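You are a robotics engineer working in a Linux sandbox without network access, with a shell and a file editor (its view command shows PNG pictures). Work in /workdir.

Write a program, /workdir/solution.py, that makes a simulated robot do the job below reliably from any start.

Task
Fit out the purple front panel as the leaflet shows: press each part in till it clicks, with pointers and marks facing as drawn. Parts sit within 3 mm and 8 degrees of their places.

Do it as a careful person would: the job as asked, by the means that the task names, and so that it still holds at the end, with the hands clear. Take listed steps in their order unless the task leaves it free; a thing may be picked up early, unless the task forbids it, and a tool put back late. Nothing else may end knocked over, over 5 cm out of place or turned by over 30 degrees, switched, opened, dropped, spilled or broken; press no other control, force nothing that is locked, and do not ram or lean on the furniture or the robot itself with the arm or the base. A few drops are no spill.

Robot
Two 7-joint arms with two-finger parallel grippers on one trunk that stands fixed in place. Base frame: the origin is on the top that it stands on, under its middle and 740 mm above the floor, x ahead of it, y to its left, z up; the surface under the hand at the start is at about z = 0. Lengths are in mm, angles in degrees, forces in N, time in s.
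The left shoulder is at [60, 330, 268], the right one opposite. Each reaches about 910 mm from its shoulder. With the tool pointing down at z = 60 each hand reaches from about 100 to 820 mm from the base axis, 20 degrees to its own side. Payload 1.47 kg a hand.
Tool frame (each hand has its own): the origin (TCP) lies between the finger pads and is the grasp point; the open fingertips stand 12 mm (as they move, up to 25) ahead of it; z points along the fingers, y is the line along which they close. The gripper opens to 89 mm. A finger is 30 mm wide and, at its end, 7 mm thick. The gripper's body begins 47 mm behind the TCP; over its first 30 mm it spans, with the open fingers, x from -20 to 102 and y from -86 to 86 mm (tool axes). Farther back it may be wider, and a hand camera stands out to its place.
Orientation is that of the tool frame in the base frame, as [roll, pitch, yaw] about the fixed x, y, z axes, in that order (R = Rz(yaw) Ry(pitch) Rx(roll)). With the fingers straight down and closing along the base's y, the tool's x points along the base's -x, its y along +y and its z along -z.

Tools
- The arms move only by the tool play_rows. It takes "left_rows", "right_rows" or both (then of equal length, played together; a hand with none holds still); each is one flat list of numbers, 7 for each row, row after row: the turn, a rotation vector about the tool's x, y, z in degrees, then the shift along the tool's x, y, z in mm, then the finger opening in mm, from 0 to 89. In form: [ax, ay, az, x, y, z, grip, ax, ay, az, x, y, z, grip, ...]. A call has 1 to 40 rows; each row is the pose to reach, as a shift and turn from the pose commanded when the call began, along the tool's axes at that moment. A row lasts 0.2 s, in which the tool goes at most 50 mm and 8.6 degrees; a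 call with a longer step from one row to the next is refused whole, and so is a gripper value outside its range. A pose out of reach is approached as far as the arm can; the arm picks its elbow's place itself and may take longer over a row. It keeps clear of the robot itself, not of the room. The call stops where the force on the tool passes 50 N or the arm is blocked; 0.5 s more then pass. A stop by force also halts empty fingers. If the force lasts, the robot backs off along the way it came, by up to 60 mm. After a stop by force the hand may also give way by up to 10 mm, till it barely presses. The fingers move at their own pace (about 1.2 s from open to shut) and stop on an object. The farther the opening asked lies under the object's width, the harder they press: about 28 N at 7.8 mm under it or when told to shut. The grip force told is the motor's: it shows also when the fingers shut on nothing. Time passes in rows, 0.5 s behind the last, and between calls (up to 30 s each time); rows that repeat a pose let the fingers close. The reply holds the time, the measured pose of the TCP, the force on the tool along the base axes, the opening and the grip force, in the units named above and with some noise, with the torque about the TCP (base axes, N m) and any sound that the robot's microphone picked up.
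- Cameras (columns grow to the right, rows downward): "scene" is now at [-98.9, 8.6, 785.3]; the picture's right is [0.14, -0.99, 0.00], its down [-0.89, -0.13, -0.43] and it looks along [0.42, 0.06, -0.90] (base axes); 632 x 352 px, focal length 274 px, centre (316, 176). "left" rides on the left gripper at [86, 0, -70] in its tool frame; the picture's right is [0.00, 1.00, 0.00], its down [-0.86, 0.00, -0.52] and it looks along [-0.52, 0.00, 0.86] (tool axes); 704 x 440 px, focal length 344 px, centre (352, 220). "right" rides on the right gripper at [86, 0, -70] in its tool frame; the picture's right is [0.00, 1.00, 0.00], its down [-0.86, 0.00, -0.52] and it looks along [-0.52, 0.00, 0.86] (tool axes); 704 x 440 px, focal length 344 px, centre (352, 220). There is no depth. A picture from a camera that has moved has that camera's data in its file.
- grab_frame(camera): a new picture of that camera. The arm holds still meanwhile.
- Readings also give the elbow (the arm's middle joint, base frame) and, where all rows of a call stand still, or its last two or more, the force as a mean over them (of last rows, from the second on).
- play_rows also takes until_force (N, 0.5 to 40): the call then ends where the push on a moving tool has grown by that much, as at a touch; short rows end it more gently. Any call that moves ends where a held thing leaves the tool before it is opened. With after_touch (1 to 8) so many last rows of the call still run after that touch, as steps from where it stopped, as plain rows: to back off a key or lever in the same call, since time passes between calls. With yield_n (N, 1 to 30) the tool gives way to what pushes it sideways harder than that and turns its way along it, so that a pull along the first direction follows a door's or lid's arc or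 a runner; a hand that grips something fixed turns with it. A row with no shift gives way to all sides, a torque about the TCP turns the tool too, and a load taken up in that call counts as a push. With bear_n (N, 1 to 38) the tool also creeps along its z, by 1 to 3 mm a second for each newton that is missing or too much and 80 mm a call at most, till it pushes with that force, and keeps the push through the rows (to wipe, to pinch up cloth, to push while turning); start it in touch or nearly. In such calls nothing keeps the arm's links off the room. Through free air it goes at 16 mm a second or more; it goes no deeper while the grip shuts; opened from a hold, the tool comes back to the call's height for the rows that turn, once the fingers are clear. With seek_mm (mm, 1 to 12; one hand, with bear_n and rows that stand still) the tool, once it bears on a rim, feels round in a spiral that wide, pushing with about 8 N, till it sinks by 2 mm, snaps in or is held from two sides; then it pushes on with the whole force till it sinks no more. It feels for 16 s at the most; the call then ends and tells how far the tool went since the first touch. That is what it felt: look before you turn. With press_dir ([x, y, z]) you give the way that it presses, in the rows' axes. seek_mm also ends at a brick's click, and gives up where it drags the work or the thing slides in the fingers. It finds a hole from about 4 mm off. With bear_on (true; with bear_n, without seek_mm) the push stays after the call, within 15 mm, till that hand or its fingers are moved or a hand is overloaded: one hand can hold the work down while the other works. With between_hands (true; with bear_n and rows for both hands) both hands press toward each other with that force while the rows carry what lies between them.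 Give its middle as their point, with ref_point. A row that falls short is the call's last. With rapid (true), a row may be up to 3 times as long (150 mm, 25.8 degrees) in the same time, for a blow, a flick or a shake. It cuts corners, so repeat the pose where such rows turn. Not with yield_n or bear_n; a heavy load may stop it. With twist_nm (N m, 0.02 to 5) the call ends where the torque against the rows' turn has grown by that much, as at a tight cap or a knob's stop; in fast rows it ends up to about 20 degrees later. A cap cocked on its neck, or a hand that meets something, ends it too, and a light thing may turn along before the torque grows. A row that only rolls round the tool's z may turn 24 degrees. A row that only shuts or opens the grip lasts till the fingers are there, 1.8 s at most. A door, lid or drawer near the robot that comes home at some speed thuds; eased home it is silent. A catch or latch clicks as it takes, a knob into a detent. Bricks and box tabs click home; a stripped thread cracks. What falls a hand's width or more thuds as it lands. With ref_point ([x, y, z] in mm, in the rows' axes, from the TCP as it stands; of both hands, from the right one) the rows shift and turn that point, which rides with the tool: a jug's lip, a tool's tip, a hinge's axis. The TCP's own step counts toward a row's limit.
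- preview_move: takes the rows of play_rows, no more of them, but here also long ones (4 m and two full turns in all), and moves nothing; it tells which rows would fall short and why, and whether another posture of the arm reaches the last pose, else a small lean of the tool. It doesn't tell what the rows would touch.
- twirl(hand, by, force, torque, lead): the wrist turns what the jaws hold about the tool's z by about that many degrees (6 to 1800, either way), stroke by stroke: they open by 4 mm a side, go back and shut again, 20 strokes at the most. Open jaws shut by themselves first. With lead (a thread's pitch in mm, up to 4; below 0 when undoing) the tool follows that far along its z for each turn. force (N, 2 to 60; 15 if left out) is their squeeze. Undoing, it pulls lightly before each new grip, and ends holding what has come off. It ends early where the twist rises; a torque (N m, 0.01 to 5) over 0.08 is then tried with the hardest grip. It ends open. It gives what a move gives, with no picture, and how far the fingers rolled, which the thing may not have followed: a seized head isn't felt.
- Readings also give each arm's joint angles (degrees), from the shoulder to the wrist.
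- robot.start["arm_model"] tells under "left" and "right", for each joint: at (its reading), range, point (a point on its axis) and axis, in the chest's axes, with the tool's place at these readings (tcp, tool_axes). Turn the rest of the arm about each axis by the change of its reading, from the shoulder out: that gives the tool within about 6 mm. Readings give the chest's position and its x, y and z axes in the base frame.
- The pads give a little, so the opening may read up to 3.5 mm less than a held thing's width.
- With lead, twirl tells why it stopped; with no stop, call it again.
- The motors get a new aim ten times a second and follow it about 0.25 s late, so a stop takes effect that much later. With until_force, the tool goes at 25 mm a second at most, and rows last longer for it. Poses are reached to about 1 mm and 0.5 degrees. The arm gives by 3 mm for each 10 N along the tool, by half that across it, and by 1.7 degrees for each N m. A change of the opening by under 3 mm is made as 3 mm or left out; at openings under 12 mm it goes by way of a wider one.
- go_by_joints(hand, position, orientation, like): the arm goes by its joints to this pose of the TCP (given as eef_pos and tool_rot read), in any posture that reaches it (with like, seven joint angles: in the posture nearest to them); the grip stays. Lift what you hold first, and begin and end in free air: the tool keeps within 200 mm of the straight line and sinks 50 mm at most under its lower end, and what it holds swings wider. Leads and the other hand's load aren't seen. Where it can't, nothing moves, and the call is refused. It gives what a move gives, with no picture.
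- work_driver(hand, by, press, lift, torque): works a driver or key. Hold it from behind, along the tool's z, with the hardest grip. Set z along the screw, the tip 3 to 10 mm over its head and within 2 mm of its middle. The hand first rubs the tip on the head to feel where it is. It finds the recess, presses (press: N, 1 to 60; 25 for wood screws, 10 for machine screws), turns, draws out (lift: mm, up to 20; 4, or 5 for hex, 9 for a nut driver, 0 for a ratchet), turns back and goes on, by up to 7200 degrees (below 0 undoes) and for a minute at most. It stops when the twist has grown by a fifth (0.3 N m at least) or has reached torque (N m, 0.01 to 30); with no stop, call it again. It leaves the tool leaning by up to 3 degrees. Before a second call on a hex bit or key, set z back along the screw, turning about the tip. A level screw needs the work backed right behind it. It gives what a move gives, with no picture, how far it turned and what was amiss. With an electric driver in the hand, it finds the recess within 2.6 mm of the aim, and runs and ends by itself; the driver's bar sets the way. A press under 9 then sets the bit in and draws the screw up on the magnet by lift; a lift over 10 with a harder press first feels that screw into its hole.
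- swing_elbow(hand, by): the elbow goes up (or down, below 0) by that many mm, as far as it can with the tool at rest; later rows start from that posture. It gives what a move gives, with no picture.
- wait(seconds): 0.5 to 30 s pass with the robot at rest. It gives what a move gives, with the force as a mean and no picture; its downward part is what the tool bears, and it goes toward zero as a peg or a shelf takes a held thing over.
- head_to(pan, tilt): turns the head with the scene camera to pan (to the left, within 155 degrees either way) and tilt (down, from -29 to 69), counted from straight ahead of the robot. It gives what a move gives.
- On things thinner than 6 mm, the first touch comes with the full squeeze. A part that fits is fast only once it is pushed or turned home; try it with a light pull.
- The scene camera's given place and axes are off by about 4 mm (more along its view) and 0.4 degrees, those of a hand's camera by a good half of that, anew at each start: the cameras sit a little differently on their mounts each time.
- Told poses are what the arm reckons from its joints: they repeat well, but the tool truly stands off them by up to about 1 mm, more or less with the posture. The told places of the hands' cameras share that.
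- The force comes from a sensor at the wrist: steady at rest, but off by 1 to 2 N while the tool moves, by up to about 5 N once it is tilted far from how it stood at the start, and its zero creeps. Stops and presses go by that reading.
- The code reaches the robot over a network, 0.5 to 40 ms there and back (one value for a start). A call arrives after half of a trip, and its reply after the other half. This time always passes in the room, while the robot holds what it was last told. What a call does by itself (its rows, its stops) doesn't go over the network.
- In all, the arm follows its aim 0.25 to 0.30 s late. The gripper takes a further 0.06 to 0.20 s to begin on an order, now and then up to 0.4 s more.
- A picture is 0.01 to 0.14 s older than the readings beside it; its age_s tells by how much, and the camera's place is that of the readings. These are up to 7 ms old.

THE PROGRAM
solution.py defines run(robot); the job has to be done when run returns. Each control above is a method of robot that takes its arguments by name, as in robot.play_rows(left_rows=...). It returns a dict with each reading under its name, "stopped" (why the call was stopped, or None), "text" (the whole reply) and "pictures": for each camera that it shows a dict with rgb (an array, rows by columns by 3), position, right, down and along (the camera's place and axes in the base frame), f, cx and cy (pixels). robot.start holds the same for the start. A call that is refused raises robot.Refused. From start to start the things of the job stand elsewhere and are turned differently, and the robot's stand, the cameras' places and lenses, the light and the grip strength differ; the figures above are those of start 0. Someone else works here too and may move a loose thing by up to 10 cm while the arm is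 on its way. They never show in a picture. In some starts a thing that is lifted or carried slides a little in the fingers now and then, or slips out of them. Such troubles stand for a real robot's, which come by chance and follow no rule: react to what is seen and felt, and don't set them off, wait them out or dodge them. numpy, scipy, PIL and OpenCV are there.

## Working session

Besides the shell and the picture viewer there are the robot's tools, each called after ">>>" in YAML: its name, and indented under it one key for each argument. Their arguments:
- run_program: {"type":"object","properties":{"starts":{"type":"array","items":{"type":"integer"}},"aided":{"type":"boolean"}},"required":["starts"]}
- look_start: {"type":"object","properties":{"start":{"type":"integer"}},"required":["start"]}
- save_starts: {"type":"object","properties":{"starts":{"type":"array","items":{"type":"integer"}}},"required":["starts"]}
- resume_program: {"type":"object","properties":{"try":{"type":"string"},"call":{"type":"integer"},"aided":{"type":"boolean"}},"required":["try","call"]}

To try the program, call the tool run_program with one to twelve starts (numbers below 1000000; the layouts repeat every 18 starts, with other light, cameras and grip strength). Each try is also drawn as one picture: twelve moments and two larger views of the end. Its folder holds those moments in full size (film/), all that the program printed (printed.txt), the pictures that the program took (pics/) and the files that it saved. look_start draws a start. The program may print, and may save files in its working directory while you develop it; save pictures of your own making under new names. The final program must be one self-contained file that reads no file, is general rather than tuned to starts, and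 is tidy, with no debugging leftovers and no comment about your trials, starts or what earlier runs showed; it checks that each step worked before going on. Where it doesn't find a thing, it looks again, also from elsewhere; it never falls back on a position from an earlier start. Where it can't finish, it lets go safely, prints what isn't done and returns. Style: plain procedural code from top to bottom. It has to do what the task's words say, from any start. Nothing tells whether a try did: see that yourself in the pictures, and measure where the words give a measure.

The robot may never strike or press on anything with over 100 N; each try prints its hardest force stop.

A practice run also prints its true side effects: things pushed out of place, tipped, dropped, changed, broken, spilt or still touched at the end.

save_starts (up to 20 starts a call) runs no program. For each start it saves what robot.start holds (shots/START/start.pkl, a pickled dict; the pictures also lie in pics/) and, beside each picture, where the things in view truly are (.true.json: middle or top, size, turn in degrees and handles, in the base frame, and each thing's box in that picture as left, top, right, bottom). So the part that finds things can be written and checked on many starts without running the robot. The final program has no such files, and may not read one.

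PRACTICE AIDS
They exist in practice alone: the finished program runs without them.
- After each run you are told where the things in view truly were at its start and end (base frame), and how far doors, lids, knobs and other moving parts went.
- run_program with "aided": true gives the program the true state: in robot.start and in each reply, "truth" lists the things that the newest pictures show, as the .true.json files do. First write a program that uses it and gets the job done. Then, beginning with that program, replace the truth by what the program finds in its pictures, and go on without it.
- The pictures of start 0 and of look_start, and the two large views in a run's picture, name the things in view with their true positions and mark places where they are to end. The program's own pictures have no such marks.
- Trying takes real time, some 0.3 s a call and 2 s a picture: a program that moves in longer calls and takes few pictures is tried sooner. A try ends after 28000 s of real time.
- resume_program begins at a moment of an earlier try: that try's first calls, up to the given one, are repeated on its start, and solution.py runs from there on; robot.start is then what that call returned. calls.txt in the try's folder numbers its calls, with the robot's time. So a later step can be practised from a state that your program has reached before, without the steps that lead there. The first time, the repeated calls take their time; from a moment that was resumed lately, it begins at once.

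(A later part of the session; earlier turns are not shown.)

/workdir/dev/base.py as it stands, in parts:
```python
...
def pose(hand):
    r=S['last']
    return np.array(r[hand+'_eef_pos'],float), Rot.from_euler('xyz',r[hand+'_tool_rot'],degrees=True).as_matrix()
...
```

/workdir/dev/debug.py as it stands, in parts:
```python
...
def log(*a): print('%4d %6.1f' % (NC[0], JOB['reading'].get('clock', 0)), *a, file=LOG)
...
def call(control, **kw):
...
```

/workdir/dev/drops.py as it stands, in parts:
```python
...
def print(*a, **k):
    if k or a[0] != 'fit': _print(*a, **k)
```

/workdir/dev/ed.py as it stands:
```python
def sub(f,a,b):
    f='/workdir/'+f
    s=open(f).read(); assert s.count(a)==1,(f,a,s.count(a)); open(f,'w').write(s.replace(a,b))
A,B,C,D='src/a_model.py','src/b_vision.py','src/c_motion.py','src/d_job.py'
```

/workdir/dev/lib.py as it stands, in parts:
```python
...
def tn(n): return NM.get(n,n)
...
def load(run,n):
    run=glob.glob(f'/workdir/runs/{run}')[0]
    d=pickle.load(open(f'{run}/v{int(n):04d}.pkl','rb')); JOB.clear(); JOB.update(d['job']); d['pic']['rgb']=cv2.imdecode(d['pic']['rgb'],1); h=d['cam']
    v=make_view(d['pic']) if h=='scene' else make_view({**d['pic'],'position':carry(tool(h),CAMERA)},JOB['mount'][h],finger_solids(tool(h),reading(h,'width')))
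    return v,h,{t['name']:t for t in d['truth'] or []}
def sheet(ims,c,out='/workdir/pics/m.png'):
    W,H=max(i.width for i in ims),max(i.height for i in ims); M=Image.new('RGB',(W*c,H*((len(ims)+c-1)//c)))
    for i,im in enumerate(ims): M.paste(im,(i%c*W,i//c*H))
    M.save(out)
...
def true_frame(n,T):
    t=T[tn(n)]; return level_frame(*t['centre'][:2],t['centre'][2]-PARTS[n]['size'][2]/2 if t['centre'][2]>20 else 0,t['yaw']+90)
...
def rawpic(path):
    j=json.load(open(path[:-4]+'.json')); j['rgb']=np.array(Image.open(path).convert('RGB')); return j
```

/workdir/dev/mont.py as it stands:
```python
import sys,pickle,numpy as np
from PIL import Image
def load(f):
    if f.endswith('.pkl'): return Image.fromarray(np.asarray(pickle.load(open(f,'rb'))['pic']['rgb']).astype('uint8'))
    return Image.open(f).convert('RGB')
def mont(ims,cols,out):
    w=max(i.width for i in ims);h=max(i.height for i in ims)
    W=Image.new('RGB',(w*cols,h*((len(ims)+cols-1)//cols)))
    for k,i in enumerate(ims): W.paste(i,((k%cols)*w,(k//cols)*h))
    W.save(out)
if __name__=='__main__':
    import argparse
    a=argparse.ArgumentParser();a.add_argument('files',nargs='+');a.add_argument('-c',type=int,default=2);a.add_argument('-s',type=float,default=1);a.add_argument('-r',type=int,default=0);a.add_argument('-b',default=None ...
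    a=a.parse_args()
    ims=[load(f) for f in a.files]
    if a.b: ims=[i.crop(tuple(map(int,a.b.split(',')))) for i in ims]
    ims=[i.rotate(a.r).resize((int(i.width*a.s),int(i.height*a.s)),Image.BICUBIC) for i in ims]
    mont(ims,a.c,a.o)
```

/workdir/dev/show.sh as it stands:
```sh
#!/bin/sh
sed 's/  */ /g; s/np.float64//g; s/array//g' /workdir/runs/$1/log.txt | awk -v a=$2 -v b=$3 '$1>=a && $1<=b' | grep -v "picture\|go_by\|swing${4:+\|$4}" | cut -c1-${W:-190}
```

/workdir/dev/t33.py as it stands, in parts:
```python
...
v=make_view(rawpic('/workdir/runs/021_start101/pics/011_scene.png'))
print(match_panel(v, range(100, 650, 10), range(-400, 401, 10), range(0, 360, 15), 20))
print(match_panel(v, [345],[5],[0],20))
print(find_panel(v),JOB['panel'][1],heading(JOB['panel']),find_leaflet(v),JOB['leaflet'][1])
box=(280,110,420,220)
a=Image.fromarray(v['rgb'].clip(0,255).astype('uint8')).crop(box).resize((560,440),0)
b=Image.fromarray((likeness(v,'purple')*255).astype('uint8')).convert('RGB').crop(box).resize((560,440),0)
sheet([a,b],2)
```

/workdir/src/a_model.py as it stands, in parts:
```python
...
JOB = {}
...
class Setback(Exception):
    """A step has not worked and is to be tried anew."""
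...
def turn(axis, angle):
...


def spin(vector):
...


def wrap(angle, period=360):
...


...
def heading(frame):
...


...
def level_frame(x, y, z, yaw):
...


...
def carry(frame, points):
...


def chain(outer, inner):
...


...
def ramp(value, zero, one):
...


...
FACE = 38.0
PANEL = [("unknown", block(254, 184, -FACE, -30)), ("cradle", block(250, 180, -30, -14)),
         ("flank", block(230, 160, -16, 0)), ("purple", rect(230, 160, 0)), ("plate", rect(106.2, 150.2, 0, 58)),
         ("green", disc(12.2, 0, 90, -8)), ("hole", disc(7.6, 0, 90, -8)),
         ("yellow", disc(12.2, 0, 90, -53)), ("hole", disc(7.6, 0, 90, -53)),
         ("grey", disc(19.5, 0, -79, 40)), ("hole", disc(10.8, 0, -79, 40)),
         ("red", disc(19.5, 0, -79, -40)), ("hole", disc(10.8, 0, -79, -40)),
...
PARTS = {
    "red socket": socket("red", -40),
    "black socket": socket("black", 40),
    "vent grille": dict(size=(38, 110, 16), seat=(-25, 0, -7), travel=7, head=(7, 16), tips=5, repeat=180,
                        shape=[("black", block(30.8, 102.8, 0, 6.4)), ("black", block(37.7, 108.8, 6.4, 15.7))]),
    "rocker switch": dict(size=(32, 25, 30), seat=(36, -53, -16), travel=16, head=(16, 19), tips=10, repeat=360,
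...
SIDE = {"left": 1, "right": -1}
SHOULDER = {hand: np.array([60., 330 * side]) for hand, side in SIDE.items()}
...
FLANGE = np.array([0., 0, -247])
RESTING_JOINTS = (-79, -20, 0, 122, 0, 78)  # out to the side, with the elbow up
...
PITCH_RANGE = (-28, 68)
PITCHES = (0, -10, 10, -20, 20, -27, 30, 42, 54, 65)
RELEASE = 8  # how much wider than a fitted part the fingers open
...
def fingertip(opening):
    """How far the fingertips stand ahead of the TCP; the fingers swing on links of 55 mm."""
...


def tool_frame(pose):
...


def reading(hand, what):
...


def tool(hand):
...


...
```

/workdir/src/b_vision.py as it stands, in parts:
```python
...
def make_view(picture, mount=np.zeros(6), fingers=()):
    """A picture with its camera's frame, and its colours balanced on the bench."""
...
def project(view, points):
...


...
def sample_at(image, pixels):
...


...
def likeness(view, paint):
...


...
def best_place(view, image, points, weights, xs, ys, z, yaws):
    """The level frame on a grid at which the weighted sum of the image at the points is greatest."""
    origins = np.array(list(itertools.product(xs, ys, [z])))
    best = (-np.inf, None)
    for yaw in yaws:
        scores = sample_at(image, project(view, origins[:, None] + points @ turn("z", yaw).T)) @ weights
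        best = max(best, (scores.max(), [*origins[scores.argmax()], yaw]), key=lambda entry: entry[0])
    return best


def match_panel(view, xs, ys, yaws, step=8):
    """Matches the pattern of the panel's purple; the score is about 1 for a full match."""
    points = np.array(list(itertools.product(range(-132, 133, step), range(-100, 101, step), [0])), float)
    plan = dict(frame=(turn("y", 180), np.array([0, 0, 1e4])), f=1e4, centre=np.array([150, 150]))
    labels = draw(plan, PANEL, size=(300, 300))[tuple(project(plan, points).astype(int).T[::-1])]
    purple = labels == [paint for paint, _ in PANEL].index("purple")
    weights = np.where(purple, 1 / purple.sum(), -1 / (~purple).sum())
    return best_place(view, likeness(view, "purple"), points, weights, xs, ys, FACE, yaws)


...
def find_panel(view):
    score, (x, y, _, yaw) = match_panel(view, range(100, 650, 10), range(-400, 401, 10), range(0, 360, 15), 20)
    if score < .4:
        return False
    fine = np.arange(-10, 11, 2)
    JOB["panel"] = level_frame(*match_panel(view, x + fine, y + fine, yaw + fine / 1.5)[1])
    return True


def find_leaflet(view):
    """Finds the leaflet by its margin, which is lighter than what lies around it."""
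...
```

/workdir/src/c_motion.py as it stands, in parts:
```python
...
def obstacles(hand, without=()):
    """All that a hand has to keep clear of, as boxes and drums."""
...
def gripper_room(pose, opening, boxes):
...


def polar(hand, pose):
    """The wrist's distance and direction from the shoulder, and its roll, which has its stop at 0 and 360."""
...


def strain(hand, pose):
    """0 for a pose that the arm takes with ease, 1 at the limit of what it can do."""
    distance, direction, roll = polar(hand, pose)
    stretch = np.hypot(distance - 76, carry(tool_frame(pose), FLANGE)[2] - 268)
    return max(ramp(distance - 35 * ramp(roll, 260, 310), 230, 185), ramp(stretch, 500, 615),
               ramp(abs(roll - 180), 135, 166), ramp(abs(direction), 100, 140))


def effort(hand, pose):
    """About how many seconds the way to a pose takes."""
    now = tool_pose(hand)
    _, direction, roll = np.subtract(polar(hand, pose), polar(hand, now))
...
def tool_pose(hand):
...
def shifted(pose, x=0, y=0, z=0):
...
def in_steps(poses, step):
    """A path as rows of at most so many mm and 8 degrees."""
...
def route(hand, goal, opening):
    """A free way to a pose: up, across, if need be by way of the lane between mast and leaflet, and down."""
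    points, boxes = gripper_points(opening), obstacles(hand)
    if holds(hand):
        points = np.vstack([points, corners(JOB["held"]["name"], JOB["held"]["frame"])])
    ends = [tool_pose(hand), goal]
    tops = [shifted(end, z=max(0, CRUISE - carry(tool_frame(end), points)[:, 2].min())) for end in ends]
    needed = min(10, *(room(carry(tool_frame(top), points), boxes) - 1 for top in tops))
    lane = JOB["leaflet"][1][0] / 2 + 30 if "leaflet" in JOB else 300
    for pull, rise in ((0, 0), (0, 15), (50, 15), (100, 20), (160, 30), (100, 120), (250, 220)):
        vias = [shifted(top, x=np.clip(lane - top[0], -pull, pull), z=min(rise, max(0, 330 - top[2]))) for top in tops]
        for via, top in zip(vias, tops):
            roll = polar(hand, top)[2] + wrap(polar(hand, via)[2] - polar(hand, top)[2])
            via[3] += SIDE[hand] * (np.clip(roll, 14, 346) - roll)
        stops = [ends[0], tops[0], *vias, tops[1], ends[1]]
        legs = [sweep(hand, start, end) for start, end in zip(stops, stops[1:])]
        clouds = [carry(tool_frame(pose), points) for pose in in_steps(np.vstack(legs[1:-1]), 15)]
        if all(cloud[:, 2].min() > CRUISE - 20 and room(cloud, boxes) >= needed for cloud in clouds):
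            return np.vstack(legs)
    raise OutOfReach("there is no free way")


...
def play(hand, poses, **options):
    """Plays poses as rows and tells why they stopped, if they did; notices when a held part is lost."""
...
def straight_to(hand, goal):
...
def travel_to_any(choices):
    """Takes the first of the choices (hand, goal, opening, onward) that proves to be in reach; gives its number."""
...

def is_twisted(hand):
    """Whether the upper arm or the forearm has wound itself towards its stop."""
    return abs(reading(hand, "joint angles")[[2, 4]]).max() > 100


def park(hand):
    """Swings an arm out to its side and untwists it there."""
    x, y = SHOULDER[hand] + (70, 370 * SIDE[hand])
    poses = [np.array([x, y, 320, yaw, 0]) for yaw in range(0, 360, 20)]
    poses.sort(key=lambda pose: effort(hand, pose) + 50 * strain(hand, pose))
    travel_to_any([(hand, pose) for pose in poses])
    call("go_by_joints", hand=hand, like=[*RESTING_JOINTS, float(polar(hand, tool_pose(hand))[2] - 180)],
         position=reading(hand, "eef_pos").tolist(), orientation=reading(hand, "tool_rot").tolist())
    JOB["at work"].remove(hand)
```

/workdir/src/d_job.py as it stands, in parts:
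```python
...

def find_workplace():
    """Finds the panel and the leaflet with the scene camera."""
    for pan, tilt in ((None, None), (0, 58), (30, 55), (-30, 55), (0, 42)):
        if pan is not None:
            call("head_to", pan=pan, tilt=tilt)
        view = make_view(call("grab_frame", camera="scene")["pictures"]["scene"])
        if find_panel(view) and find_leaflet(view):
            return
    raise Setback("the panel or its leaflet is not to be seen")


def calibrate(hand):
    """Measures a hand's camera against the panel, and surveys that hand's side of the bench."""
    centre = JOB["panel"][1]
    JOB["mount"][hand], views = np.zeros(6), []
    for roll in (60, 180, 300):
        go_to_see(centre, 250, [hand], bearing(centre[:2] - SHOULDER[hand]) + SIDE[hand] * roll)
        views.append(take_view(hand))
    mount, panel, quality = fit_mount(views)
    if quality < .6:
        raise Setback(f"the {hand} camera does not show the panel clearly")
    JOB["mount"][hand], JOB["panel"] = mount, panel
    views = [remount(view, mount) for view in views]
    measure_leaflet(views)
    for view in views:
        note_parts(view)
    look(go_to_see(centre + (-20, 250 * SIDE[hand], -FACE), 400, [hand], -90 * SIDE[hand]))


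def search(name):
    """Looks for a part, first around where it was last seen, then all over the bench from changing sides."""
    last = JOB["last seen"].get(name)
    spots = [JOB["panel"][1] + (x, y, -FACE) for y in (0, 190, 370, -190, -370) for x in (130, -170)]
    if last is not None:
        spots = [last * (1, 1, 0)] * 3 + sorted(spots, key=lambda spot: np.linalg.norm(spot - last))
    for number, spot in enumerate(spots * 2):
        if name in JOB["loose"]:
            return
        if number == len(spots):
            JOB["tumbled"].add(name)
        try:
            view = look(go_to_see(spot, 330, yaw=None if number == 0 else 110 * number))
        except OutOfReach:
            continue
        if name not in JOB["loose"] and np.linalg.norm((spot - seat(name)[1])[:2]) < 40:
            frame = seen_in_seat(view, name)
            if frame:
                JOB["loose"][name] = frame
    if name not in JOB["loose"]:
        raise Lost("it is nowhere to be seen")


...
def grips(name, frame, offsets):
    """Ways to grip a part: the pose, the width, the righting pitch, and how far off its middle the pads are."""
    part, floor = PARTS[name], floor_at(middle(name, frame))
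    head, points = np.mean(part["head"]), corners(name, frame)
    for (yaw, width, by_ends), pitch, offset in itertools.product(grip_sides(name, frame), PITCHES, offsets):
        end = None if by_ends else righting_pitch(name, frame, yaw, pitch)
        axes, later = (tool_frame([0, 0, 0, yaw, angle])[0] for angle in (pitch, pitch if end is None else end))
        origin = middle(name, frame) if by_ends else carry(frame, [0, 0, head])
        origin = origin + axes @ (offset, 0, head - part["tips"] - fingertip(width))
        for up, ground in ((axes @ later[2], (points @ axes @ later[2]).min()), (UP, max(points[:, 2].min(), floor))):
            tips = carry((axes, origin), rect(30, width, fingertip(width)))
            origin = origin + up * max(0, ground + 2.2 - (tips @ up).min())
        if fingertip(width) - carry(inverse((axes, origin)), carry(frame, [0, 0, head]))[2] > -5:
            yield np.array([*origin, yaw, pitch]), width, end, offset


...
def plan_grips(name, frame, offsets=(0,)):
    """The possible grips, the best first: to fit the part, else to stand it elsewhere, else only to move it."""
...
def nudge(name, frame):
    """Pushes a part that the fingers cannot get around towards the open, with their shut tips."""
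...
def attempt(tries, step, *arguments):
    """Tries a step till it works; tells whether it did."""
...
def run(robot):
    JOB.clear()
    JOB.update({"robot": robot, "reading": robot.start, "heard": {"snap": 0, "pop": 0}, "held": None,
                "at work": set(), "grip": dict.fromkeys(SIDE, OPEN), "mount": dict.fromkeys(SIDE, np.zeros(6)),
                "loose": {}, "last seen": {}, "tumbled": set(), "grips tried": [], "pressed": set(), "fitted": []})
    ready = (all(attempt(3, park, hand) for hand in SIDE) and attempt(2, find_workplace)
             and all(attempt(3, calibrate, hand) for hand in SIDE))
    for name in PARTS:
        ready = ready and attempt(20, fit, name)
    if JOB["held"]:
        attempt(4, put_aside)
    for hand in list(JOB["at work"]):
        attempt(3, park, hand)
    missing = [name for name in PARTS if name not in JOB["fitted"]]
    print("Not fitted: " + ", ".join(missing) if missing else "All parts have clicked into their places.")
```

```bash
cd /workdir; ls runs/022_start107/film; cd dev; python3 - <<'E'
from lib import *
fs=sorted(glob.glob('/workdir/runs/022_start107/film/*.png'))
print([Image.open(f).size for f in fs])
sheet([Image.open(f).convert('RGB') for f in fs[:4]],2)
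d=pickle.load(open('/workdir/shots/17/start.pkl','rb')); m=d['arm_model']['right']
for k,v in m.items(): print(k,v)
E
```

```text
00_0s.png
01_13s.png
02_29s.png
03_43s.png
04_57s.png
05_69s.png
06_89s.png
07_100s.png
08_113s.png
09_129s.png
10_144s.png
11_154s.png
[(640, 400), (640, 400), (640, 400), (640, 400), (640, 400), (640, 400), (640, 400), (640, 400), (640, 400), (640, 400), (640, 400), (640, 400)]
at [79.81, -32.07, -48.11, 125.14, -23.83, 78.59, -138.61]
range [[-175.0, 175.0], [-116.0, 118.0], [-175.0, 175.0], [-3.0, 181.0], [-175.0, 175.0], [-95.0, 178.0], [-175.0, 175.0]]
point [[60.0, -330.0, 0.0], [60.0, -330.0, 0.0], [32.5, -483.1, 248.3], [76.2, -460.8, 266.9], [359.2, -252.8, 268.7], [359.2, -252.8, 268.7], [416.2, -202.6, 171.7]]
axis [[0.0, 0.0, 1.0], [-0.9842, 0.1768, 0.0], [-0.0939, -0.5226, 0.8474], [-0.5456, 0.739, 0.3953], [0.735, 0.6485, -0.1979], [-0.6617, 0.7497, -0.0008], [0.0005, -0.0006, -1.0]]
slides [False, False, False, False, False, False, False]
tcp [416.3, -202.7, 21.9]
tool_axes [[-1.0, -0.0006, -0.0005], [-0.0006, 1.0, -0.0006], [0.0005, -0.0006, -1.0]]
```

View /workdir/pics/m.png

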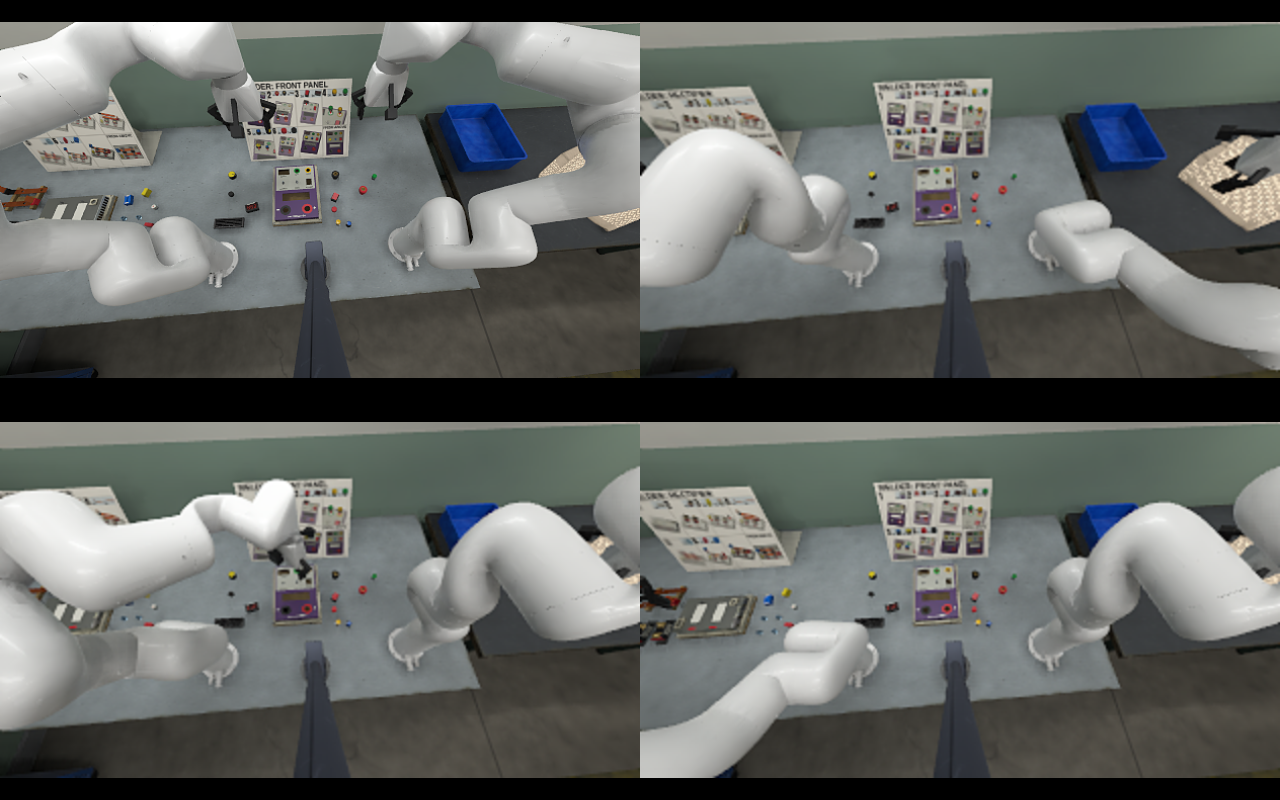

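```bash
cd /workdir/dev; cat >> lib.py <<'E'
_M=pickle.load(open('/workdir/shots/17/start.pkl','rb'))['arm_model']
def fk(h,q):
    m=_M[h]; F=(np.eye(3),np.zeros(3)); out=[]
    for p,a,at,x in zip(m['point'],m['axis'],m['at'],q):
        p=np.array(p); R=spin(np.array(a)*(x-at)); F=chain(F,(R,p-R@p)); out.append(carry(F,p)+(0,0,268))
    return np.array(out+[carry(F,m['tcp'])+(0,0,268)])
E
python3 - <<'E'
from lib import *
print(fk('right',[-80,-59,144,118,-22,-65,35]))
print(fk('right',[-89,-24,165,118,152,31,-155]))
import re
# wrist heights seen in all logged travels
out=[]
for f in sorted(glob.glob('/workdir/runs/01[4-9]*/log.txt')):
    for l in open(f):
        m=re.search(r"travel (\w+) \[([^\]]*)\] q \[([^\]]*)\]",l)
        if m:
            q=np.array(m[3].split(),float);p=np.array(m[2].split(),float);P=fk(m[1],q)
            if q[5]<12 or abs(q[4])>70: print(f.split('/')[-2],l.split()[0],m[1],p.round(),q,'wrist',(P[4]-(0,0,p[2])).round(),'elbow',P[3].round())
E
```

```text
[[  60.   -330.    268.  ]
 [  60.   -330.    268.  ]
 [  16.36  -82.69  418.93]
 [  42.95  -55.8   382.55]
 [ 228.31   39.91  100.  ]
 [ 228.31   39.91  100.  ]
 [ 187.57  155.14  115.5 ]
 [ 190.5   290.8    52.03]]
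[[  60.   -330.    268.  ]
 [  60.   -330.    268.  ]
 [  57.91 -210.86  535.68]
 [  70.68 -164.34  515.07]
 [ 153.78   98.62  297.57]
 [ 153.78   98.62  297.57]
 [ 185.91  159.07  195.14]
 [ 186.14  295.85  134.06]]
016_start17 130 right [191. 294. 130. -91.  66.] [ -89.  -24.  165.  118.  152.   31. -155.] wrist [154.  99. 168.] elbow [  71. -164.  515.]
016_start17 140 right [ 377. -141.   97.  -80.   65.] [-117.  -28.  113.  143.   81.   94. -160.] wrist [ 387. -338.  170.] elbow [ 174. -213.  517.]
016_start17 259 left [ 321. -165.   95. -180.   68.] [ 84.  32.  -2. 114. -82.  67. 144.] wrist [ 121. -121.  153.] elbow [ 83. 131. 489.]
018_start19 130 right [ 377. -187.  110. -120.   44.] [ 71. -42. -68. 176.  15.  -4. -76.] wrist [ 218. -309.  164.] elbow [  47. -517.  499.]
018_start19 512 right [ 398. -136.  112. -191.   65.] [-32. -68.  90. 165. -48.  -6. 130.] wrist [ 188. -156.  150.] elbow [-143. -142.  378.]
018_start19 565 right [ 423. -235.  100. -100.   68.] [  36.   21.  -55.  145.   81.   88. -160.] wrist [ 362. -427.  157.] elbow [ 193. -287.  531.]
018_start19 729 left [ 413. -209.   97. -200.   68.] [ 64.  57.  19.  95.  64. -67. -36.] wrist [ 158. -169.   39.] elbow [164.  77. 386.]
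018_start20 404 left [ 308.  158.   97. -160.   68.] [ 13.  -2.  64. 164. -76.  70. 162.] wrist [110. 114. 159.] elbow [ 62. 281. 562.]
018_start21 81 right [ 454. -384.   98. -220.   68.] [ -37.    1.   52.  162. -118.   60.  163.] wrist [ 284. -270.  159.] elbow [ 115. -320.  560.]
018_start21 137 right [ 454. -384.  109. -220.   51.] [ -44.  -13.   45.  158. -109.   25.  146.] wrist [ 309. -322.  203.] elbow [  64. -283.  562.]
018_start21 443 right [ 451. -301.   98. -220.   68.] [-116.   -6.  149.  156.  -98.   61.  160.] wrist [ 280. -187.  159.] elbow [ 117. -274.  555.]
018_start21 473 right [ 454. -303.   99. -220.   68.] [-122.   -5.  154.  156.  -99.   61.  160.] wrist [ 283. -191.  160.] elbow [ 118. -281.  556.]
018_start21 844 right [ 283.   85.   99. -180.   62.] [ 56.  20.  30. 133. -85.  72. 147.] wrist [ 97.  43. 173.] elbow [ 118. -197.  528.]
018_start22 90 left [ 330. -188.  110. -200.   48.] [ 43.  24.  31. 120. -92.  45. 123.] wrist [202. -76. 196.] elbow [159. 201. 517.]
018_start22 434 left [ 417.  326.  104. -180.   29.] [  1. -18.   4. 174.  13.  -5.  -8.] wrist [229. 316. 178.] elbow [ 19. 327. 563.]
018_start22 735 left [ 411.  449.   97. -200.   68.] [  14.    0.  -62.  163.  105.   63. -162.] wrist [212. 498. 159.] elbow [ 95. 369. 561.]
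```

```bash
cd /workdir/dev && cat > u.py <<'E'
from ed import *
sub(C,'''    """0 for a pose that the arm takes with ease, 1 at the limit of what it can do."""
    distance, direction, roll = polar(hand, pose)
    stretch = np.hypot(distance - 76, carry(tool_frame(pose), FLANGE)[2] - 268)
    return max(ramp(distance - 35 * ramp(roll, 260, 310), 230, 185), ramp(stretch, 500, 615),
               ramp(abs(roll - 180), 135, 166), ramp(abs(direction), 100, 140))
''','''    """0 for a pose that the arm takes with ease, 1 at the limit of what it can do.

    A steeply pitched tool has to point well past the shoulder's side, or the wrist flips over and hangs low.
    """
    distance, direction, roll = polar(hand, pose)
    stretch = np.hypot(distance - 76, carry(tool_frame(pose), FLANGE)[2] - 268)
    flip = ramp(pose[4], EASY_PITCH, EASY_PITCH + 15) * ramp(distance * abs(np.sin(np.radians(roll))), 240, 170)
    return max(ramp(distance - 35 * ramp(roll, 260, 310), 230, 185), ramp(stretch, 500, 615),
               ramp(abs(roll - 180), 135, 166), ramp(abs(direction), 100, 140), flip)
''')
sub(A,'''PITCHES = (0,''','''EASY_PITCH = 25  # up to which the wrist may roll freely
PITCHES = (0,''')
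sub(C,'''        for via, top in zip(vias, tops):
            roll = ''','''        for via, top in zip(vias, tops):
            via[4] = min(via[4], EASY_PITCH)
            roll = ''')
s=open('/workdir/'+C).read()
s=s[:s.index('def is_twisted')]+'''def is_twisted(hand):
    """Whether the upper arm or the forearm has wound itself towards its stop, or the wrist has flipped over."""
    joints = reading(hand, "joint angles")
    return abs(joints[[2, 4]]).max() > 100 or joints[5] < -15


def park(hand):
    """Swings an arm out to its side and untwists it there; one too twisted for that rises and goes by its joints."""
    x, y = SHOULDER[hand] + (70, 370 * SIDE[hand])
    poses = [np.array([x, y, 320, yaw, 0]) for yaw in range(0, 360, 20)]
    poses.sort(key=lambda pose: effort(hand, pose) + 50 * strain(hand, pose))
    try:
        goal = poses[travel_to_any([(hand, pose) for pose in poses])]
    except Setback:
        now = tool_pose(hand)
        play(hand, in_steps(straight_to(hand, shifted(now, z=400 - now[2])), 25))
        if tool(hand)[1][2] < 200:
            raise
        goal = shifted(poses[0], z=80)
    rotation, origin = tool_frame(goal)
    call("go_by_joints", hand=hand, like=[*RESTING_JOINTS, float(polar(hand, goal)[2] - 180)], position=origin.tolist(),
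         orientation=Rotation.from_matrix(rotation).as_euler("xyz", degrees=True).tolist())
    JOB["at work"].discard(hand)
'''
open('/workdir/'+C,'w').write(s)
sub(D,'''        origin = origin + axes @ (offset, 0, head - part["tips"] - fingertip(width))
''','''        aside = 4 * frame[0][:, 1] if name == "vent grille" else axes[:, 0]
        origin = origin + offset * aside + (head - part["tips"] - fingertip(width)) * axes[:, 2]
''')
sub(B,'''        scores = sample_at(image, project(view, origins[:, None] + points @ turn("z", yaw).T)) @ weights
''','''        samples = sample_at(image, project(view, origins[:, None] + points @ turn("z", yaw).T))
        scores = samples.reshape(len(origins), -1) @ weights.ravel()
''')
sub(B,'''    """Matches the pattern of the panel's purple; the score is about 1 for a full match."""''','''    """Matches the pattern of the panel's purple and red; the score is about 1 for a full match."""''')
sub(B,'''    purple = labels == [paint for paint, _ in PANEL].index("purple")
    weights = np.where(purple, 1 / purple.sum(), -1 / (~purple).sum())
    return best_place(view, likeness(view, "purple"), points, weights, xs, ys, FACE, yaws)
''','''    painted = np.array([paint for paint, _ in PANEL] + ["bench"])[labels, None] == ["purple", "red"]
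    weights = np.where(painted, 1 / painted.sum(0), -1 / (~painted).sum(0)) * (.8, .2)
    image = np.dstack([likeness(view, "purple"), likeness(view, "red")])
    return best_place(view, image, points, weights, xs, ys, FACE, yaws)
''')
sub(B,"range(0, 360, 15), 20)\n    if score < .4:\n        return False\n    fine = np.arange(-10, 11, 2)\n    JOB[\"panel\"] = level_frame(*match_panel(view, x + fine, y + fine, yaw + fine / 1.5)[1])\n    return True\n",
 "range(0, 360, 15), 12)\n    fine = np.arange(-10, 11, 2)\n    score, place = match_panel(view, x + fine, y + fine, yaw + fine / 1.5)\n    if score > .4:\n        JOB[\"panel\"] = level_frame(*place)\n    return score > .4\n")
sub(B,"    score, (x, y, _, yaw) = match_panel(view, range(100","    _, (x, y, _, yaw) = match_panel(view, range(100")
E
python3 u.py; cat > t34.py <<'E'
from lib import *
import lib
truth={s:{t['name']:t for t in json.load(open(f'/workdir/shots/{s}/pics/000_scene.true.json'))['things']} for s in range(18)}
S=[];_b=best_place
def bp(*a):
    r=_b(*a);S.append(r[0]);return r
lib.best_place=bp
seen=set()
for f in sorted(sum((glob.glob(p) for p in sys.argv[1:]),[])):
    if 'runs' in f and '000_' in f: continue
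    s=int(f.split('/')[-3].split('start')[-1]);T=truth[s%18]
    if s in seen: continue
    seen.add(s)
    JOB.clear();JOB.update(fitted=[]);S.clear();t=time.time()
    v=make_view(rawpic(f)); ok=find_panel(v) and find_leaflet(v); t=time.time()-t
    if not ok: print(s,'FAIL',np.round(S,2)); continue
    c=T['front panel']['centre']; L=T['leaflet']; lf=carry(level_frame(*L['centre'][:2],0,L['yaw']+90),[-96.5,0,0])
    match_panel(v,c[0]+np.arange(-150,60,10),c[1]+np.arange(-100,101,10),range(45,316,15),12)
    print(s,'f',round(v['f']),np.round(S,2),(JOB['panel'][1]-c)[:2].round(),round(wrap(heading(JOB['panel'])),1),(JOB['leaflet'][1]-lf)[:2].round(),round(wrap(heading(JOB['leaflet'])-L['yaw']-90)),round(t,1))
E
python3 t34.py '/workdir/runs/01[4-8]*/pics/*scene.png' '/workdir/runs/021*/pics/*scene.png'
```

```text
3 f 223 [0.6  0.74 0.78 0.37] [-11.  -3.] 0.0 [-2. -4.] 0 4.0
4 f 239 [0.68 0.79 0.86 0.39] [-3. -1.] 0.0 [ 9. -4.] 1 3.8
5 f 263 [0.72 0.79 0.79 0.39] [ 7. -5.] 0.0 [16. -9.] 0 3.7
6 f 258 [0.68 0.79 0.76 0.4 ] [-3.  1.] 1.3 [ 2. -2.] 1 4.4
7 f 215 [0.68 0.74 0.8  0.38] [-5.  5.] 0.0 [2. 9.] -1 3.9
8 f 252 [0.65 0.74 0.8  0.37] [-5. -1.] 0.0 [6. 2.] 0 4.0
10 f 276 [0.71 0.79 0.82 0.37] [-7. -1.] 0.0 [ 2. -1.] 0 3.9
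11 f 230 [0.66 0.73 0.9  0.38] [-5. -7.] 0.0 [ 7. -6.] 0 4.5
12 f 276 [0.75 0.81 0.78 0.41] [-5. -5.] 0.0 [ 6. -7.] 2 4.0
13 f 247 [0.7  0.78 0.86 0.38] [-3. -3.] 0.0 [ 7. -0.] 0 3.8
14 f 252 [0.72 0.78 0.9  0.37] [-7.  7.] 0.0 [2. 7.] 1 3.7
15 f 240 [0.66 0.79 0.72 0.4 ] [-9. -1.] 0.0 [-5.  3.] 2 3.7
16 f 210 [0.62 0.74 0.87 0.38] [-1.  1.] 0.0 [12.  1.] 0 4.5
17 f 264 [0.63 0.78 0.77 0.38] [-1. -3.] 0.0 [ 8. -6.] 1 4.0
18 f 226 [0.66 0.74 0.81 0.38] [-3. -5.] 0.0 [ 8. -2.] 0 3.9
9 f 268 [0.7  0.81 0.71 0.41] [-3.  7.] 0.0 [4. 6.] 2 3.8
19 f 275 [0.69 0.78 0.87 0.36] [-7.  9.] 0.0 [2. 9.] 0 4.0
20 f 258 [0.67 0.77 0.8  0.38] [-3.  7.] 0.0 [2. 7.] 0 3.9
21 f 280 [0.64 0.78 0.91 0.39] [-1. -5.] 0.0 [ 8. -6.] 2 3.6
22 f 269 [0.71 0.8  0.82 0.41] [ 1. -3.] 0.0 [14. -6.] 1 4.0
100 f 245 [0.68 0.76 0.86 0.37] [ 3. -5.] 0.0 [12. -5.] 0 3.8
101 f 214 [0.57 0.7  0.74 0.36] [-11.  -3.] 0.0 [ -3. -10.] 0 3.6
102 f 245 [0.65 0.78 0.74 0.39] [-11.   1.] 1.3 [-4. -1.] 2 3.9
103 f 256 [0.67 0.77 0.85 0.38] [-9. -1.] 0.0 [-3.  2.] 0 3.9
104 f 272 [0.7  0.8  0.8  0.37] [-7.  1.] 0.0 [2. 1.] 1 3.7
105 f 261 [0.65 0.77 0.76 0.39] [-1.  3.] 0.0 [5. 7.] 0 3.9
106 f 266 [0.67 0.78 0.85 0.39] [-3.  3.] 1.3 [8. 3.] 0 3.4
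107 f 214 [0.64 0.74 0.82 0.37] [-3.  3.] 0.0 [8. 0.] 1 3.7
108 f 252 [0.69 0.8  0.79 0.4 ] [-3. -5.] 0.0 [  8. -10.] 2 3.5
109 f 242 [0.72 0.8  0.77 0.4 ] [-5.  3.] 0.0 [2. 3.] 0 4.1
110 f 213 [0.7  0.77 0.87 0.39] [ 7. -3.] 0.0 [18. -3.] 2 3.5
111 f 252 [0.7  0.79 0.83 0.38] [3. 3.] 0.0 [13.  2.] 2 4.0
```

```bash
cd /workdir/dev && cat > u.py <<'E'
from ed import *
sub(B,'''    if score > .4:
        JOB["panel"] = level_frame(*place)
    return score > .4
''','''    if score > .5:
        JOB["panel"] = level_frame(*place)
    return score > .5
''')
s=open('/workdir/'+D).read()
a=s.index('def find_workplace'); b=s.index('def calibrate'); c=s.index('def search')
s=s[:a]+s[b:c]+'''def find_workplace():
    """Finds the panel and the leaflet with the scene camera, then has both hand cameras confirm them."""
    for pan, tilt in ((None, None), (0, 58), (30, 55), (-30, 55), (0, 42)):
        for hand in sorted(JOB["at work"]):
            park(hand)
        if pan is not None:
            call("head_to", pan=pan, tilt=tilt)
        view = make_view(call("grab_frame", camera="scene")["pictures"]["scene"])
        if find_panel(view) and find_leaflet(view) and all(attempt(2, calibrate, hand) for hand in SIDE):
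            return
    raise Setback("the panel or its leaflet is not to be seen")


'''+s[c:]
open('/workdir/'+D,'w').write(s)
sub(D,'''    ready = (all(attempt(3, park, hand) for hand in SIDE) and attempt(2, find_workplace)
             and all(attempt(3, calibrate, hand) for hand in SIDE))
''','''    ready = all(attempt(3, park, hand) for hand in SIDE) and attempt(2, find_workplace)
''')
E
python3 u.py; ls ../shots | sort -n | tr '\n' ' '
```

```text
0 1 2 3 4 5 6 7 8 9 10 11 12 13 14 15 16 17 
```

>>> save_starts:
  starts: [200,201,202,203,204,205,206,207,208,209,210,211,212,213,214,215,216,217,218,219]

```text
shots/200: start.pkl, pics/000_scene.true.json, pics/000_right.true.json, pics/000_left.true.json
shots/201: start.pkl, pics/000_scene.true.json, pics/000_right.true.json, pics/000_left.true.json
shots/202: start.pkl, pics/000_scene.true.json, pics/000_right.true.json, pics/000_left.true.json
shots/203: start.pkl, pics/000_scene.true.json, pics/000_right.true.json, pics/000_left.true.json
shots/204: start.pkl, pics/000_scene.true.json, pics/000_right.true.json, pics/000_left.true.json
shots/205: start.pkl, pics/000_scene.true.json, pics/000_right.true.json, pics/000_left.true.json
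shots/206: start.pkl, pics/000_scene.true.json, pics/000_right.true.json, pics/000_left.true.json
shots/207: start.pkl, pics/000_scene.true.json, pics/000_right.true.json, pics/000_left.true.json
shots/208: start.pkl, pics/000_scene.true.json, pics/000_right.true.json, pics/000_left.true.json
shots/209: start.pkl, pics/000_scene.true.json, pics/000_right.true.json, pics/000_left.true.json
shots/210: start.pkl, pics/000_scene.true.json, pics/000_right.true.json, pics/000_left.true.json
shots/211: start.pkl, pics/000_scene.true.json, pics/000_right.true.json, pics/000_left.true.json
shots/212: start.pkl, pics/000_scene.true.json, pics/000_right.true.json, pics/000_left.true.json
shots/213: start.pkl, pics/000_scene.true.json, pics/000_right.true.json, pics/000_left.true.json
shots/214: start.pkl, pics/000_scene.true.json, pics/000_right.true.json, pics/000_left.true.json
shots/215: start.pkl, pics/000_scene.true.json, pics/000_right.true.json, pics/000_left.true.json
shots/216: start.pkl, pics/000_scene.true.json, pics/000_right.true.json, pics/000_left.true.json
shots/217: start.pkl, pics/000_scene.true.json, pics/000_right.true.json, pics/000_left.true.json
shots/218: start.pkl, pics/000_scene.true.json, pics/000_right.true.json, pics/000_left.true.json
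shots/219: start.pkl, pics/000_scene.true.json, pics/000_right.true.json, pics/000_left.true.json
```

>>> save_starts:
  starts: [220,221,222,223,224,225,226,227,228,229,230,231,232,233,234,235,236,237,238,239]

```text
shots/220: start.pkl, pics/000_scene.true.json, pics/000_right.true.json, pics/000_left.true.json
shots/221: start.pkl, pics/000_scene.true.json, pics/000_right.true.json, pics/000_left.true.json
shots/222: start.pkl, pics/000_scene.true.json, pics/000_right.true.json, pics/000_left.true.json
shots/223: start.pkl, pics/000_scene.true.json, pics/000_right.true.json, pics/000_left.true.json
shots/224: start.pkl, pics/000_scene.true.json, pics/000_right.true.json, pics/000_left.true.json
shots/225: start.pkl, pics/000_scene.true.json, pics/000_right.true.json, pics/000_left.true.json
shots/226: start.pkl, pics/000_scene.true.json, pics/000_right.true.json, pics/000_left.true.json
shots/227: start.pkl, pics/000_scene.true.json, pics/000_right.true.json, pics/000_left.true.json
shots/228: start.pkl, pics/000_scene.true.json, pics/000_right.true.json, pics/000_left.true.json
shots/229: start.pkl, pics/000_scene.true.json, pics/000_right.true.json, pics/000_left.true.json
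shots/230: start.pkl, pics/000_scene.true.json, pics/000_right.true.json, pics/000_left.true.json
shots/231: start.pkl, pics/000_scene.true.json, pics/000_right.true.json, pics/000_left.true.json
shots/232: start.pkl, pics/000_scene.true.json, pics/000_right.true.json, pics/000_left.true.json
shots/233: start.pkl, pics/000_scene.true.json, pics/000_right.true.json, pics/000_left.true.json
shots/234: start.pkl, pics/000_scene.true.json, pics/000_right.true.json, pics/000_left.true.json
shots/235: start.pkl, pics/000_scene.true.json, pics/000_right.true.json, pics/000_left.true.json
shots/236: start.pkl, pics/000_scene.true.json, pics/000_right.true.json, pics/000_left.true.json
shots/237: start.pkl, pics/000_scene.true.json, pics/000_right.true.json, pics/000_left.true.json
shots/238: start.pkl, pics/000_scene.true.json, pics/000_right.true.json, pics/000_left.true.json
shots/239: start.pkl, pics/000_scene.true.json, pics/000_right.true.json, pics/000_left.true.json
```

>>> save_starts:
  starts: [240,241,242,243,244,245,246,247,248,249,250,251,252,253,254,255,256,257,258,259]

```text
shots/240: start.pkl, pics/000_scene.true.json, pics/000_right.true.json, pics/000_left.true.json
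shots/241: start.pkl, pics/000_scene.true.json, pics/000_right.true.json, pics/000_left.true.json
shots/242: start.pkl, pics/000_scene.true.json, pics/000_right.true.json, pics/000_left.true.json
shots/243: start.pkl, pics/000_scene.true.json, pics/000_right.true.json, pics/000_left.true.json
shots/244: start.pkl, pics/000_scene.true.json, pics/000_right.true.json, pics/000_left.true.json
shots/245: start.pkl, pics/000_scene.true.json, pics/000_right.true.json, pics/000_left.true.json
shots/246: start.pkl, pics/000_scene.true.json, pics/000_right.true.json, pics/000_left.true.json
shots/247: start.pkl, pics/000_scene.true.json, pics/000_right.true.json, pics/000_left.true.json
shots/248: start.pkl, pics/000_scene.true.json, pics/000_right.true.json, pics/000_left.true.json
shots/249: start.pkl, pics/000_scene.true.json, pics/000_right.true.json, pics/000_left.true.json
shots/250: start.pkl, pics/000_scene.true.json, pics/000_right.true.json, pics/000_left.true.json
shots/251: start.pkl, pics/000_scene.true.json, pics/000_right.true.json, pics/000_left.true.json
shots/252: start.pkl, pics/000_scene.true.json, pics/000_right.true.json, pics/000_left.true.json
shots/253: start.pkl, pics/000_scene.true.json, pics/000_right.true.json, pics/000_left.true.json
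shots/254: start.pkl, pics/000_scene.true.json, pics/000_right.true.json, pics/000_left.true.json
shots/255: start.pkl, pics/000_scene.true.json, pics/000_right.true.json, pics/000_left.true.json
shots/256: start.pkl, pics/000_scene.true.json, pics/000_right.true.json, pics/000_left.true.json
shots/257: start.pkl, pics/000_scene.true.json, pics/000_right.true.json, pics/000_left.true.json
shots/258: start.pkl, pics/000_scene.true.json, pics/000_right.true.json, pics/000_left.true.json
shots/259: start.pkl, pics/000_scene.true.json, pics/000_right.true.json, pics/000_left.true.json
```

```bash
cd /workdir/dev; (OMP_NUM_THREADS=1 python3 t34.py '/workdir/shots/2[0-2]?/pics/*scene.png' > /tmp/a.txt 2>&1 &  OMP_NUM_THREADS=1 python3 t34.py '/workdir/shots/2[3-5]?/pics/*scene.png' > /tmp/b.txt 2>&1; wait); cat /tmp/a.txt /tmp/b.txt | python3 -c "
import sys,re,numpy as np
R=[]
for l in sys.stdin:
    n=[float(x) for x in re.findall(r'-?\d+\.?\d*',l)]
    if 'FAIL' in l or len(n)!=13 or n[3]<.68 or n[4]<.6 or max(map(abs,n[6:8]))>14 or max(map(abs,n[9:11]))>20: print(l,end='')
    else: R.append(n)
print(len(R),np.min(R,0),np.max(R,0))"
```

```text
226 f 288 [0.7  0.79 0.52 0.39] [-13.  -1.] 0.0 [-12.  -1.] 0 3.7
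59 [200.   211.     0.58   0.71   0.6    0.35 -13.    -7.    -1.3  -10.
 -10.    -1.     3.5 ] [259.   291.     0.73   0.81   0.85   0.43   3.     9.     1.3   17.
  14.     3.     4.7 ]
```

```bash
cd /workdir/dev; cat > t35.py <<'E'
from lib import *
def layout(s):
    T={}
    for k in [s]+[k for k in range(200,260) if k%18==s]:
        for c in ('scene','left','right'): T.update({t['name']:t for t in json.load(open(f'/workdir/shots/{k}/pics/000_{c}.true.json'))['things']})
    return T
def setup(s,k):
    T=layout(s); names=list(PARTS); L=T['leaflet']
    JOB.clear(); JOB.update({'held':None,'fitted':names[:k],'grips tried':[],'panel':level_frame(*T['front panel']['centre'][:2],38,0),'reading':{f'{h}_eef_pos':[130,700*SIDE[h],320] for h in SIDE}|{f'{h}_tool_rot':[180,0,90*SIDE[h]] for h in SIDE}})
    lf=level_frame(*L['centre'][:2],0,L['yaw']+90); JOB['leaflet']=lf[0],carry(lf,[-96.5,0,0])
    JOB['loose']={m:true_frame(m,T) for m in names[k:] if tn(m) in T}
    return names[k]
if __name__=='__main__':
  for s in range(int(sys.argv[1]),18,2):
    for k in range(11):
        n=setup(s,k)
        if n not in JOB['loose']: print(s,n,'unseen'); continue
        f=JOB['loose'][n]; P=plan_grips(n,f)
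        if len(P)<40: P=plan_grips(n,f,(0,-9,9))
        if not P or not P[0]['direct']: print(s,n,f[1][:2],len(P),[(round(p['cost']),p['hand'][0],p['pose'].round(),round(strain(p['hand'],p['pose']),1)) for p in P[:1]])
E
(OMP_NUM_THREADS=1 python3 t35.py 0 > /tmp/a.txt 2>&1 &  OMP_NUM_THREADS=1 python3 t35.py 1 > /tmp/b.txt 2>&1; wait); cat /tmp/a.txt /tmp/b.txt | sort -n | sed 's/  */ /g; s/np.float64//g; s/array//g'
```

```text
0 large knob [ 84. 224.] 89 [(51, 'l', ([ 86., 217., 31., 105., -27.]), (0.0))]
1 green lamp [ 124. -165.] 143 [(47, 'r', ([ 126., -162., 41., 240., -10.]), (0.1))]
2 red socket [ 202. -333.] 49 [(48, 'r', ([ 209., -335., 43., 165., -20.]), (0.0))]
2 rocker switch [ 163. -242.] 9 [(62, 'r', ([ 174., -237., 33., 204., -10.]), (0.9))]
3 small knob [ 174. -286.] 80 [(51, 'r', ([ 179., -285., 31., 195., -20.]), (0.4))]
4 black cap unseen
5 vent grille [ 66. 199.] 8 [(53, 'l', ([ 61., 193., 30., 47., -27.]), (0.2))]
6 amp meter [125. 195.] 44 [(49, 'l', ([124., 189., 34., 79., -20.]), (0.0))]
7 black cap [192. 250.] 100 [(48, 'l', ([200., 250., 35., 180., -20.]), (0.0))]
8 amp meter [ 17. 218.] 22 [(52, 'l', ([ 21., 211., 33., 118., -27.]), (0.3))]
8 black cap [194. 333.] 123 [(48, 'l', ([202., 333., 35., 180., -20.]), (0.1))]
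8 red cap [ 91. -191.] 63 [(49, 'r', ([ 89., -184., 35., 285., -20.]), (0.0))]
8 red socket [ 189. -287.] 51 [(48, 'r', ([ 196., -285., 43., 195., -20.]), (0.1))]
9 amp meter [177. 312.] 10 [(50, 'l', ([184., 311., 31., 173., -27.]), (0.0))]
9 small knob [ 548. -238.] 96 [(50, 'r', ([ 547., -243., 31., 75., -20.]), (0.0))]
11 amp meter [117. 205.] 32 [(50, 'l', ([124., 202., 33., 153., -27.]), (0.0))]
11 small knob [ 157. -232.] 64 [(49, 'r', ([ 161., -228., 31., 225., -20.]), (0.0))]
12 amp meter [ 95. 216.] 19 [(52, 'l', ([102., 213., 33., 154., -27.]), (0.2))]
14 rocker switch [ 102. -229.] 6 [(55, 'r', ([ 101., -221., 33., -82., -27.]), (0.2))]
14 yellow lamp unseen
15 black cap [174. 240.] 77 [(48, 'l', ([181., 238., 35., 165., -20.]), (0.0))]
15 yellow lamp [ 203. -337.] 50 [(48, 'r', ([ 210., -339., 40., 165., -20.]), (0.0))]
17 vent grille [192. 309.] 1 [(59, 'l', ([192., 301., 30., 89., -27.]), (0.8))]
```

```bash
cd /workdir/dev; python3 - <<'E' | sed 's/  */ /g; s/np.float64//g; s/array//g'
from t35 import *
import lib
n=setup(17,2); f=JOB['loose'][n]
for pose,w,end,off in grips(n,f,(0,-9,9)):
    if pose[1]<285 and -28<pose[4]<45 and strain('right',pose)<1:
        B=obstacles('right',[n]); g=[gripper_room(pose,w+11,[b]) for b in B]
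        print(pose.round(),off,round(strain('right',pose),2),round(min(g)),B[int(np.argmin(g))][1])
def hover_shut(c,h): raise Setback(len(c),[(round(x[0]),x[1],x[2].round(),(x[3]-x[2])[:2].round()) for x in sorted(c,key=lambda x:x[0])[:6]])
lib.hover_shut=hover_shut
try: nudge(n,f)
except Setback as e: print(e)
E
```

```text
[191. 273. 29. 269. 0.] 9 0.36 -35 [ 60. 330. 385.]
[191. 276. 29. 269. -10.] 9 0.75 -45 [ 60. 330. 385.]
[191. 270. 29. 269. 10.] 9 0.0 -16 [ 60. 330. 385.]
(54, [(-23, 'left', ([247., 289., 32., 240., -25.]), ([-42., 24.])), (-23, 'left', ([247., 289., 32., 420., 25.]), ([-42., 24.])), (-22, 'left', ([183., 236., 32., 165., -25.]), ([12., 46.])), (-21, 'left', ([237., 366., 32., 510., -25.]), ([-24., -42.])), (-21, 'left', ([202., 239., 32., 180., -25.]), ([ 0., 48.])), (-18, 'right', ([183., 236., 32., 165., -25.]), ([12., 46.]))])
```

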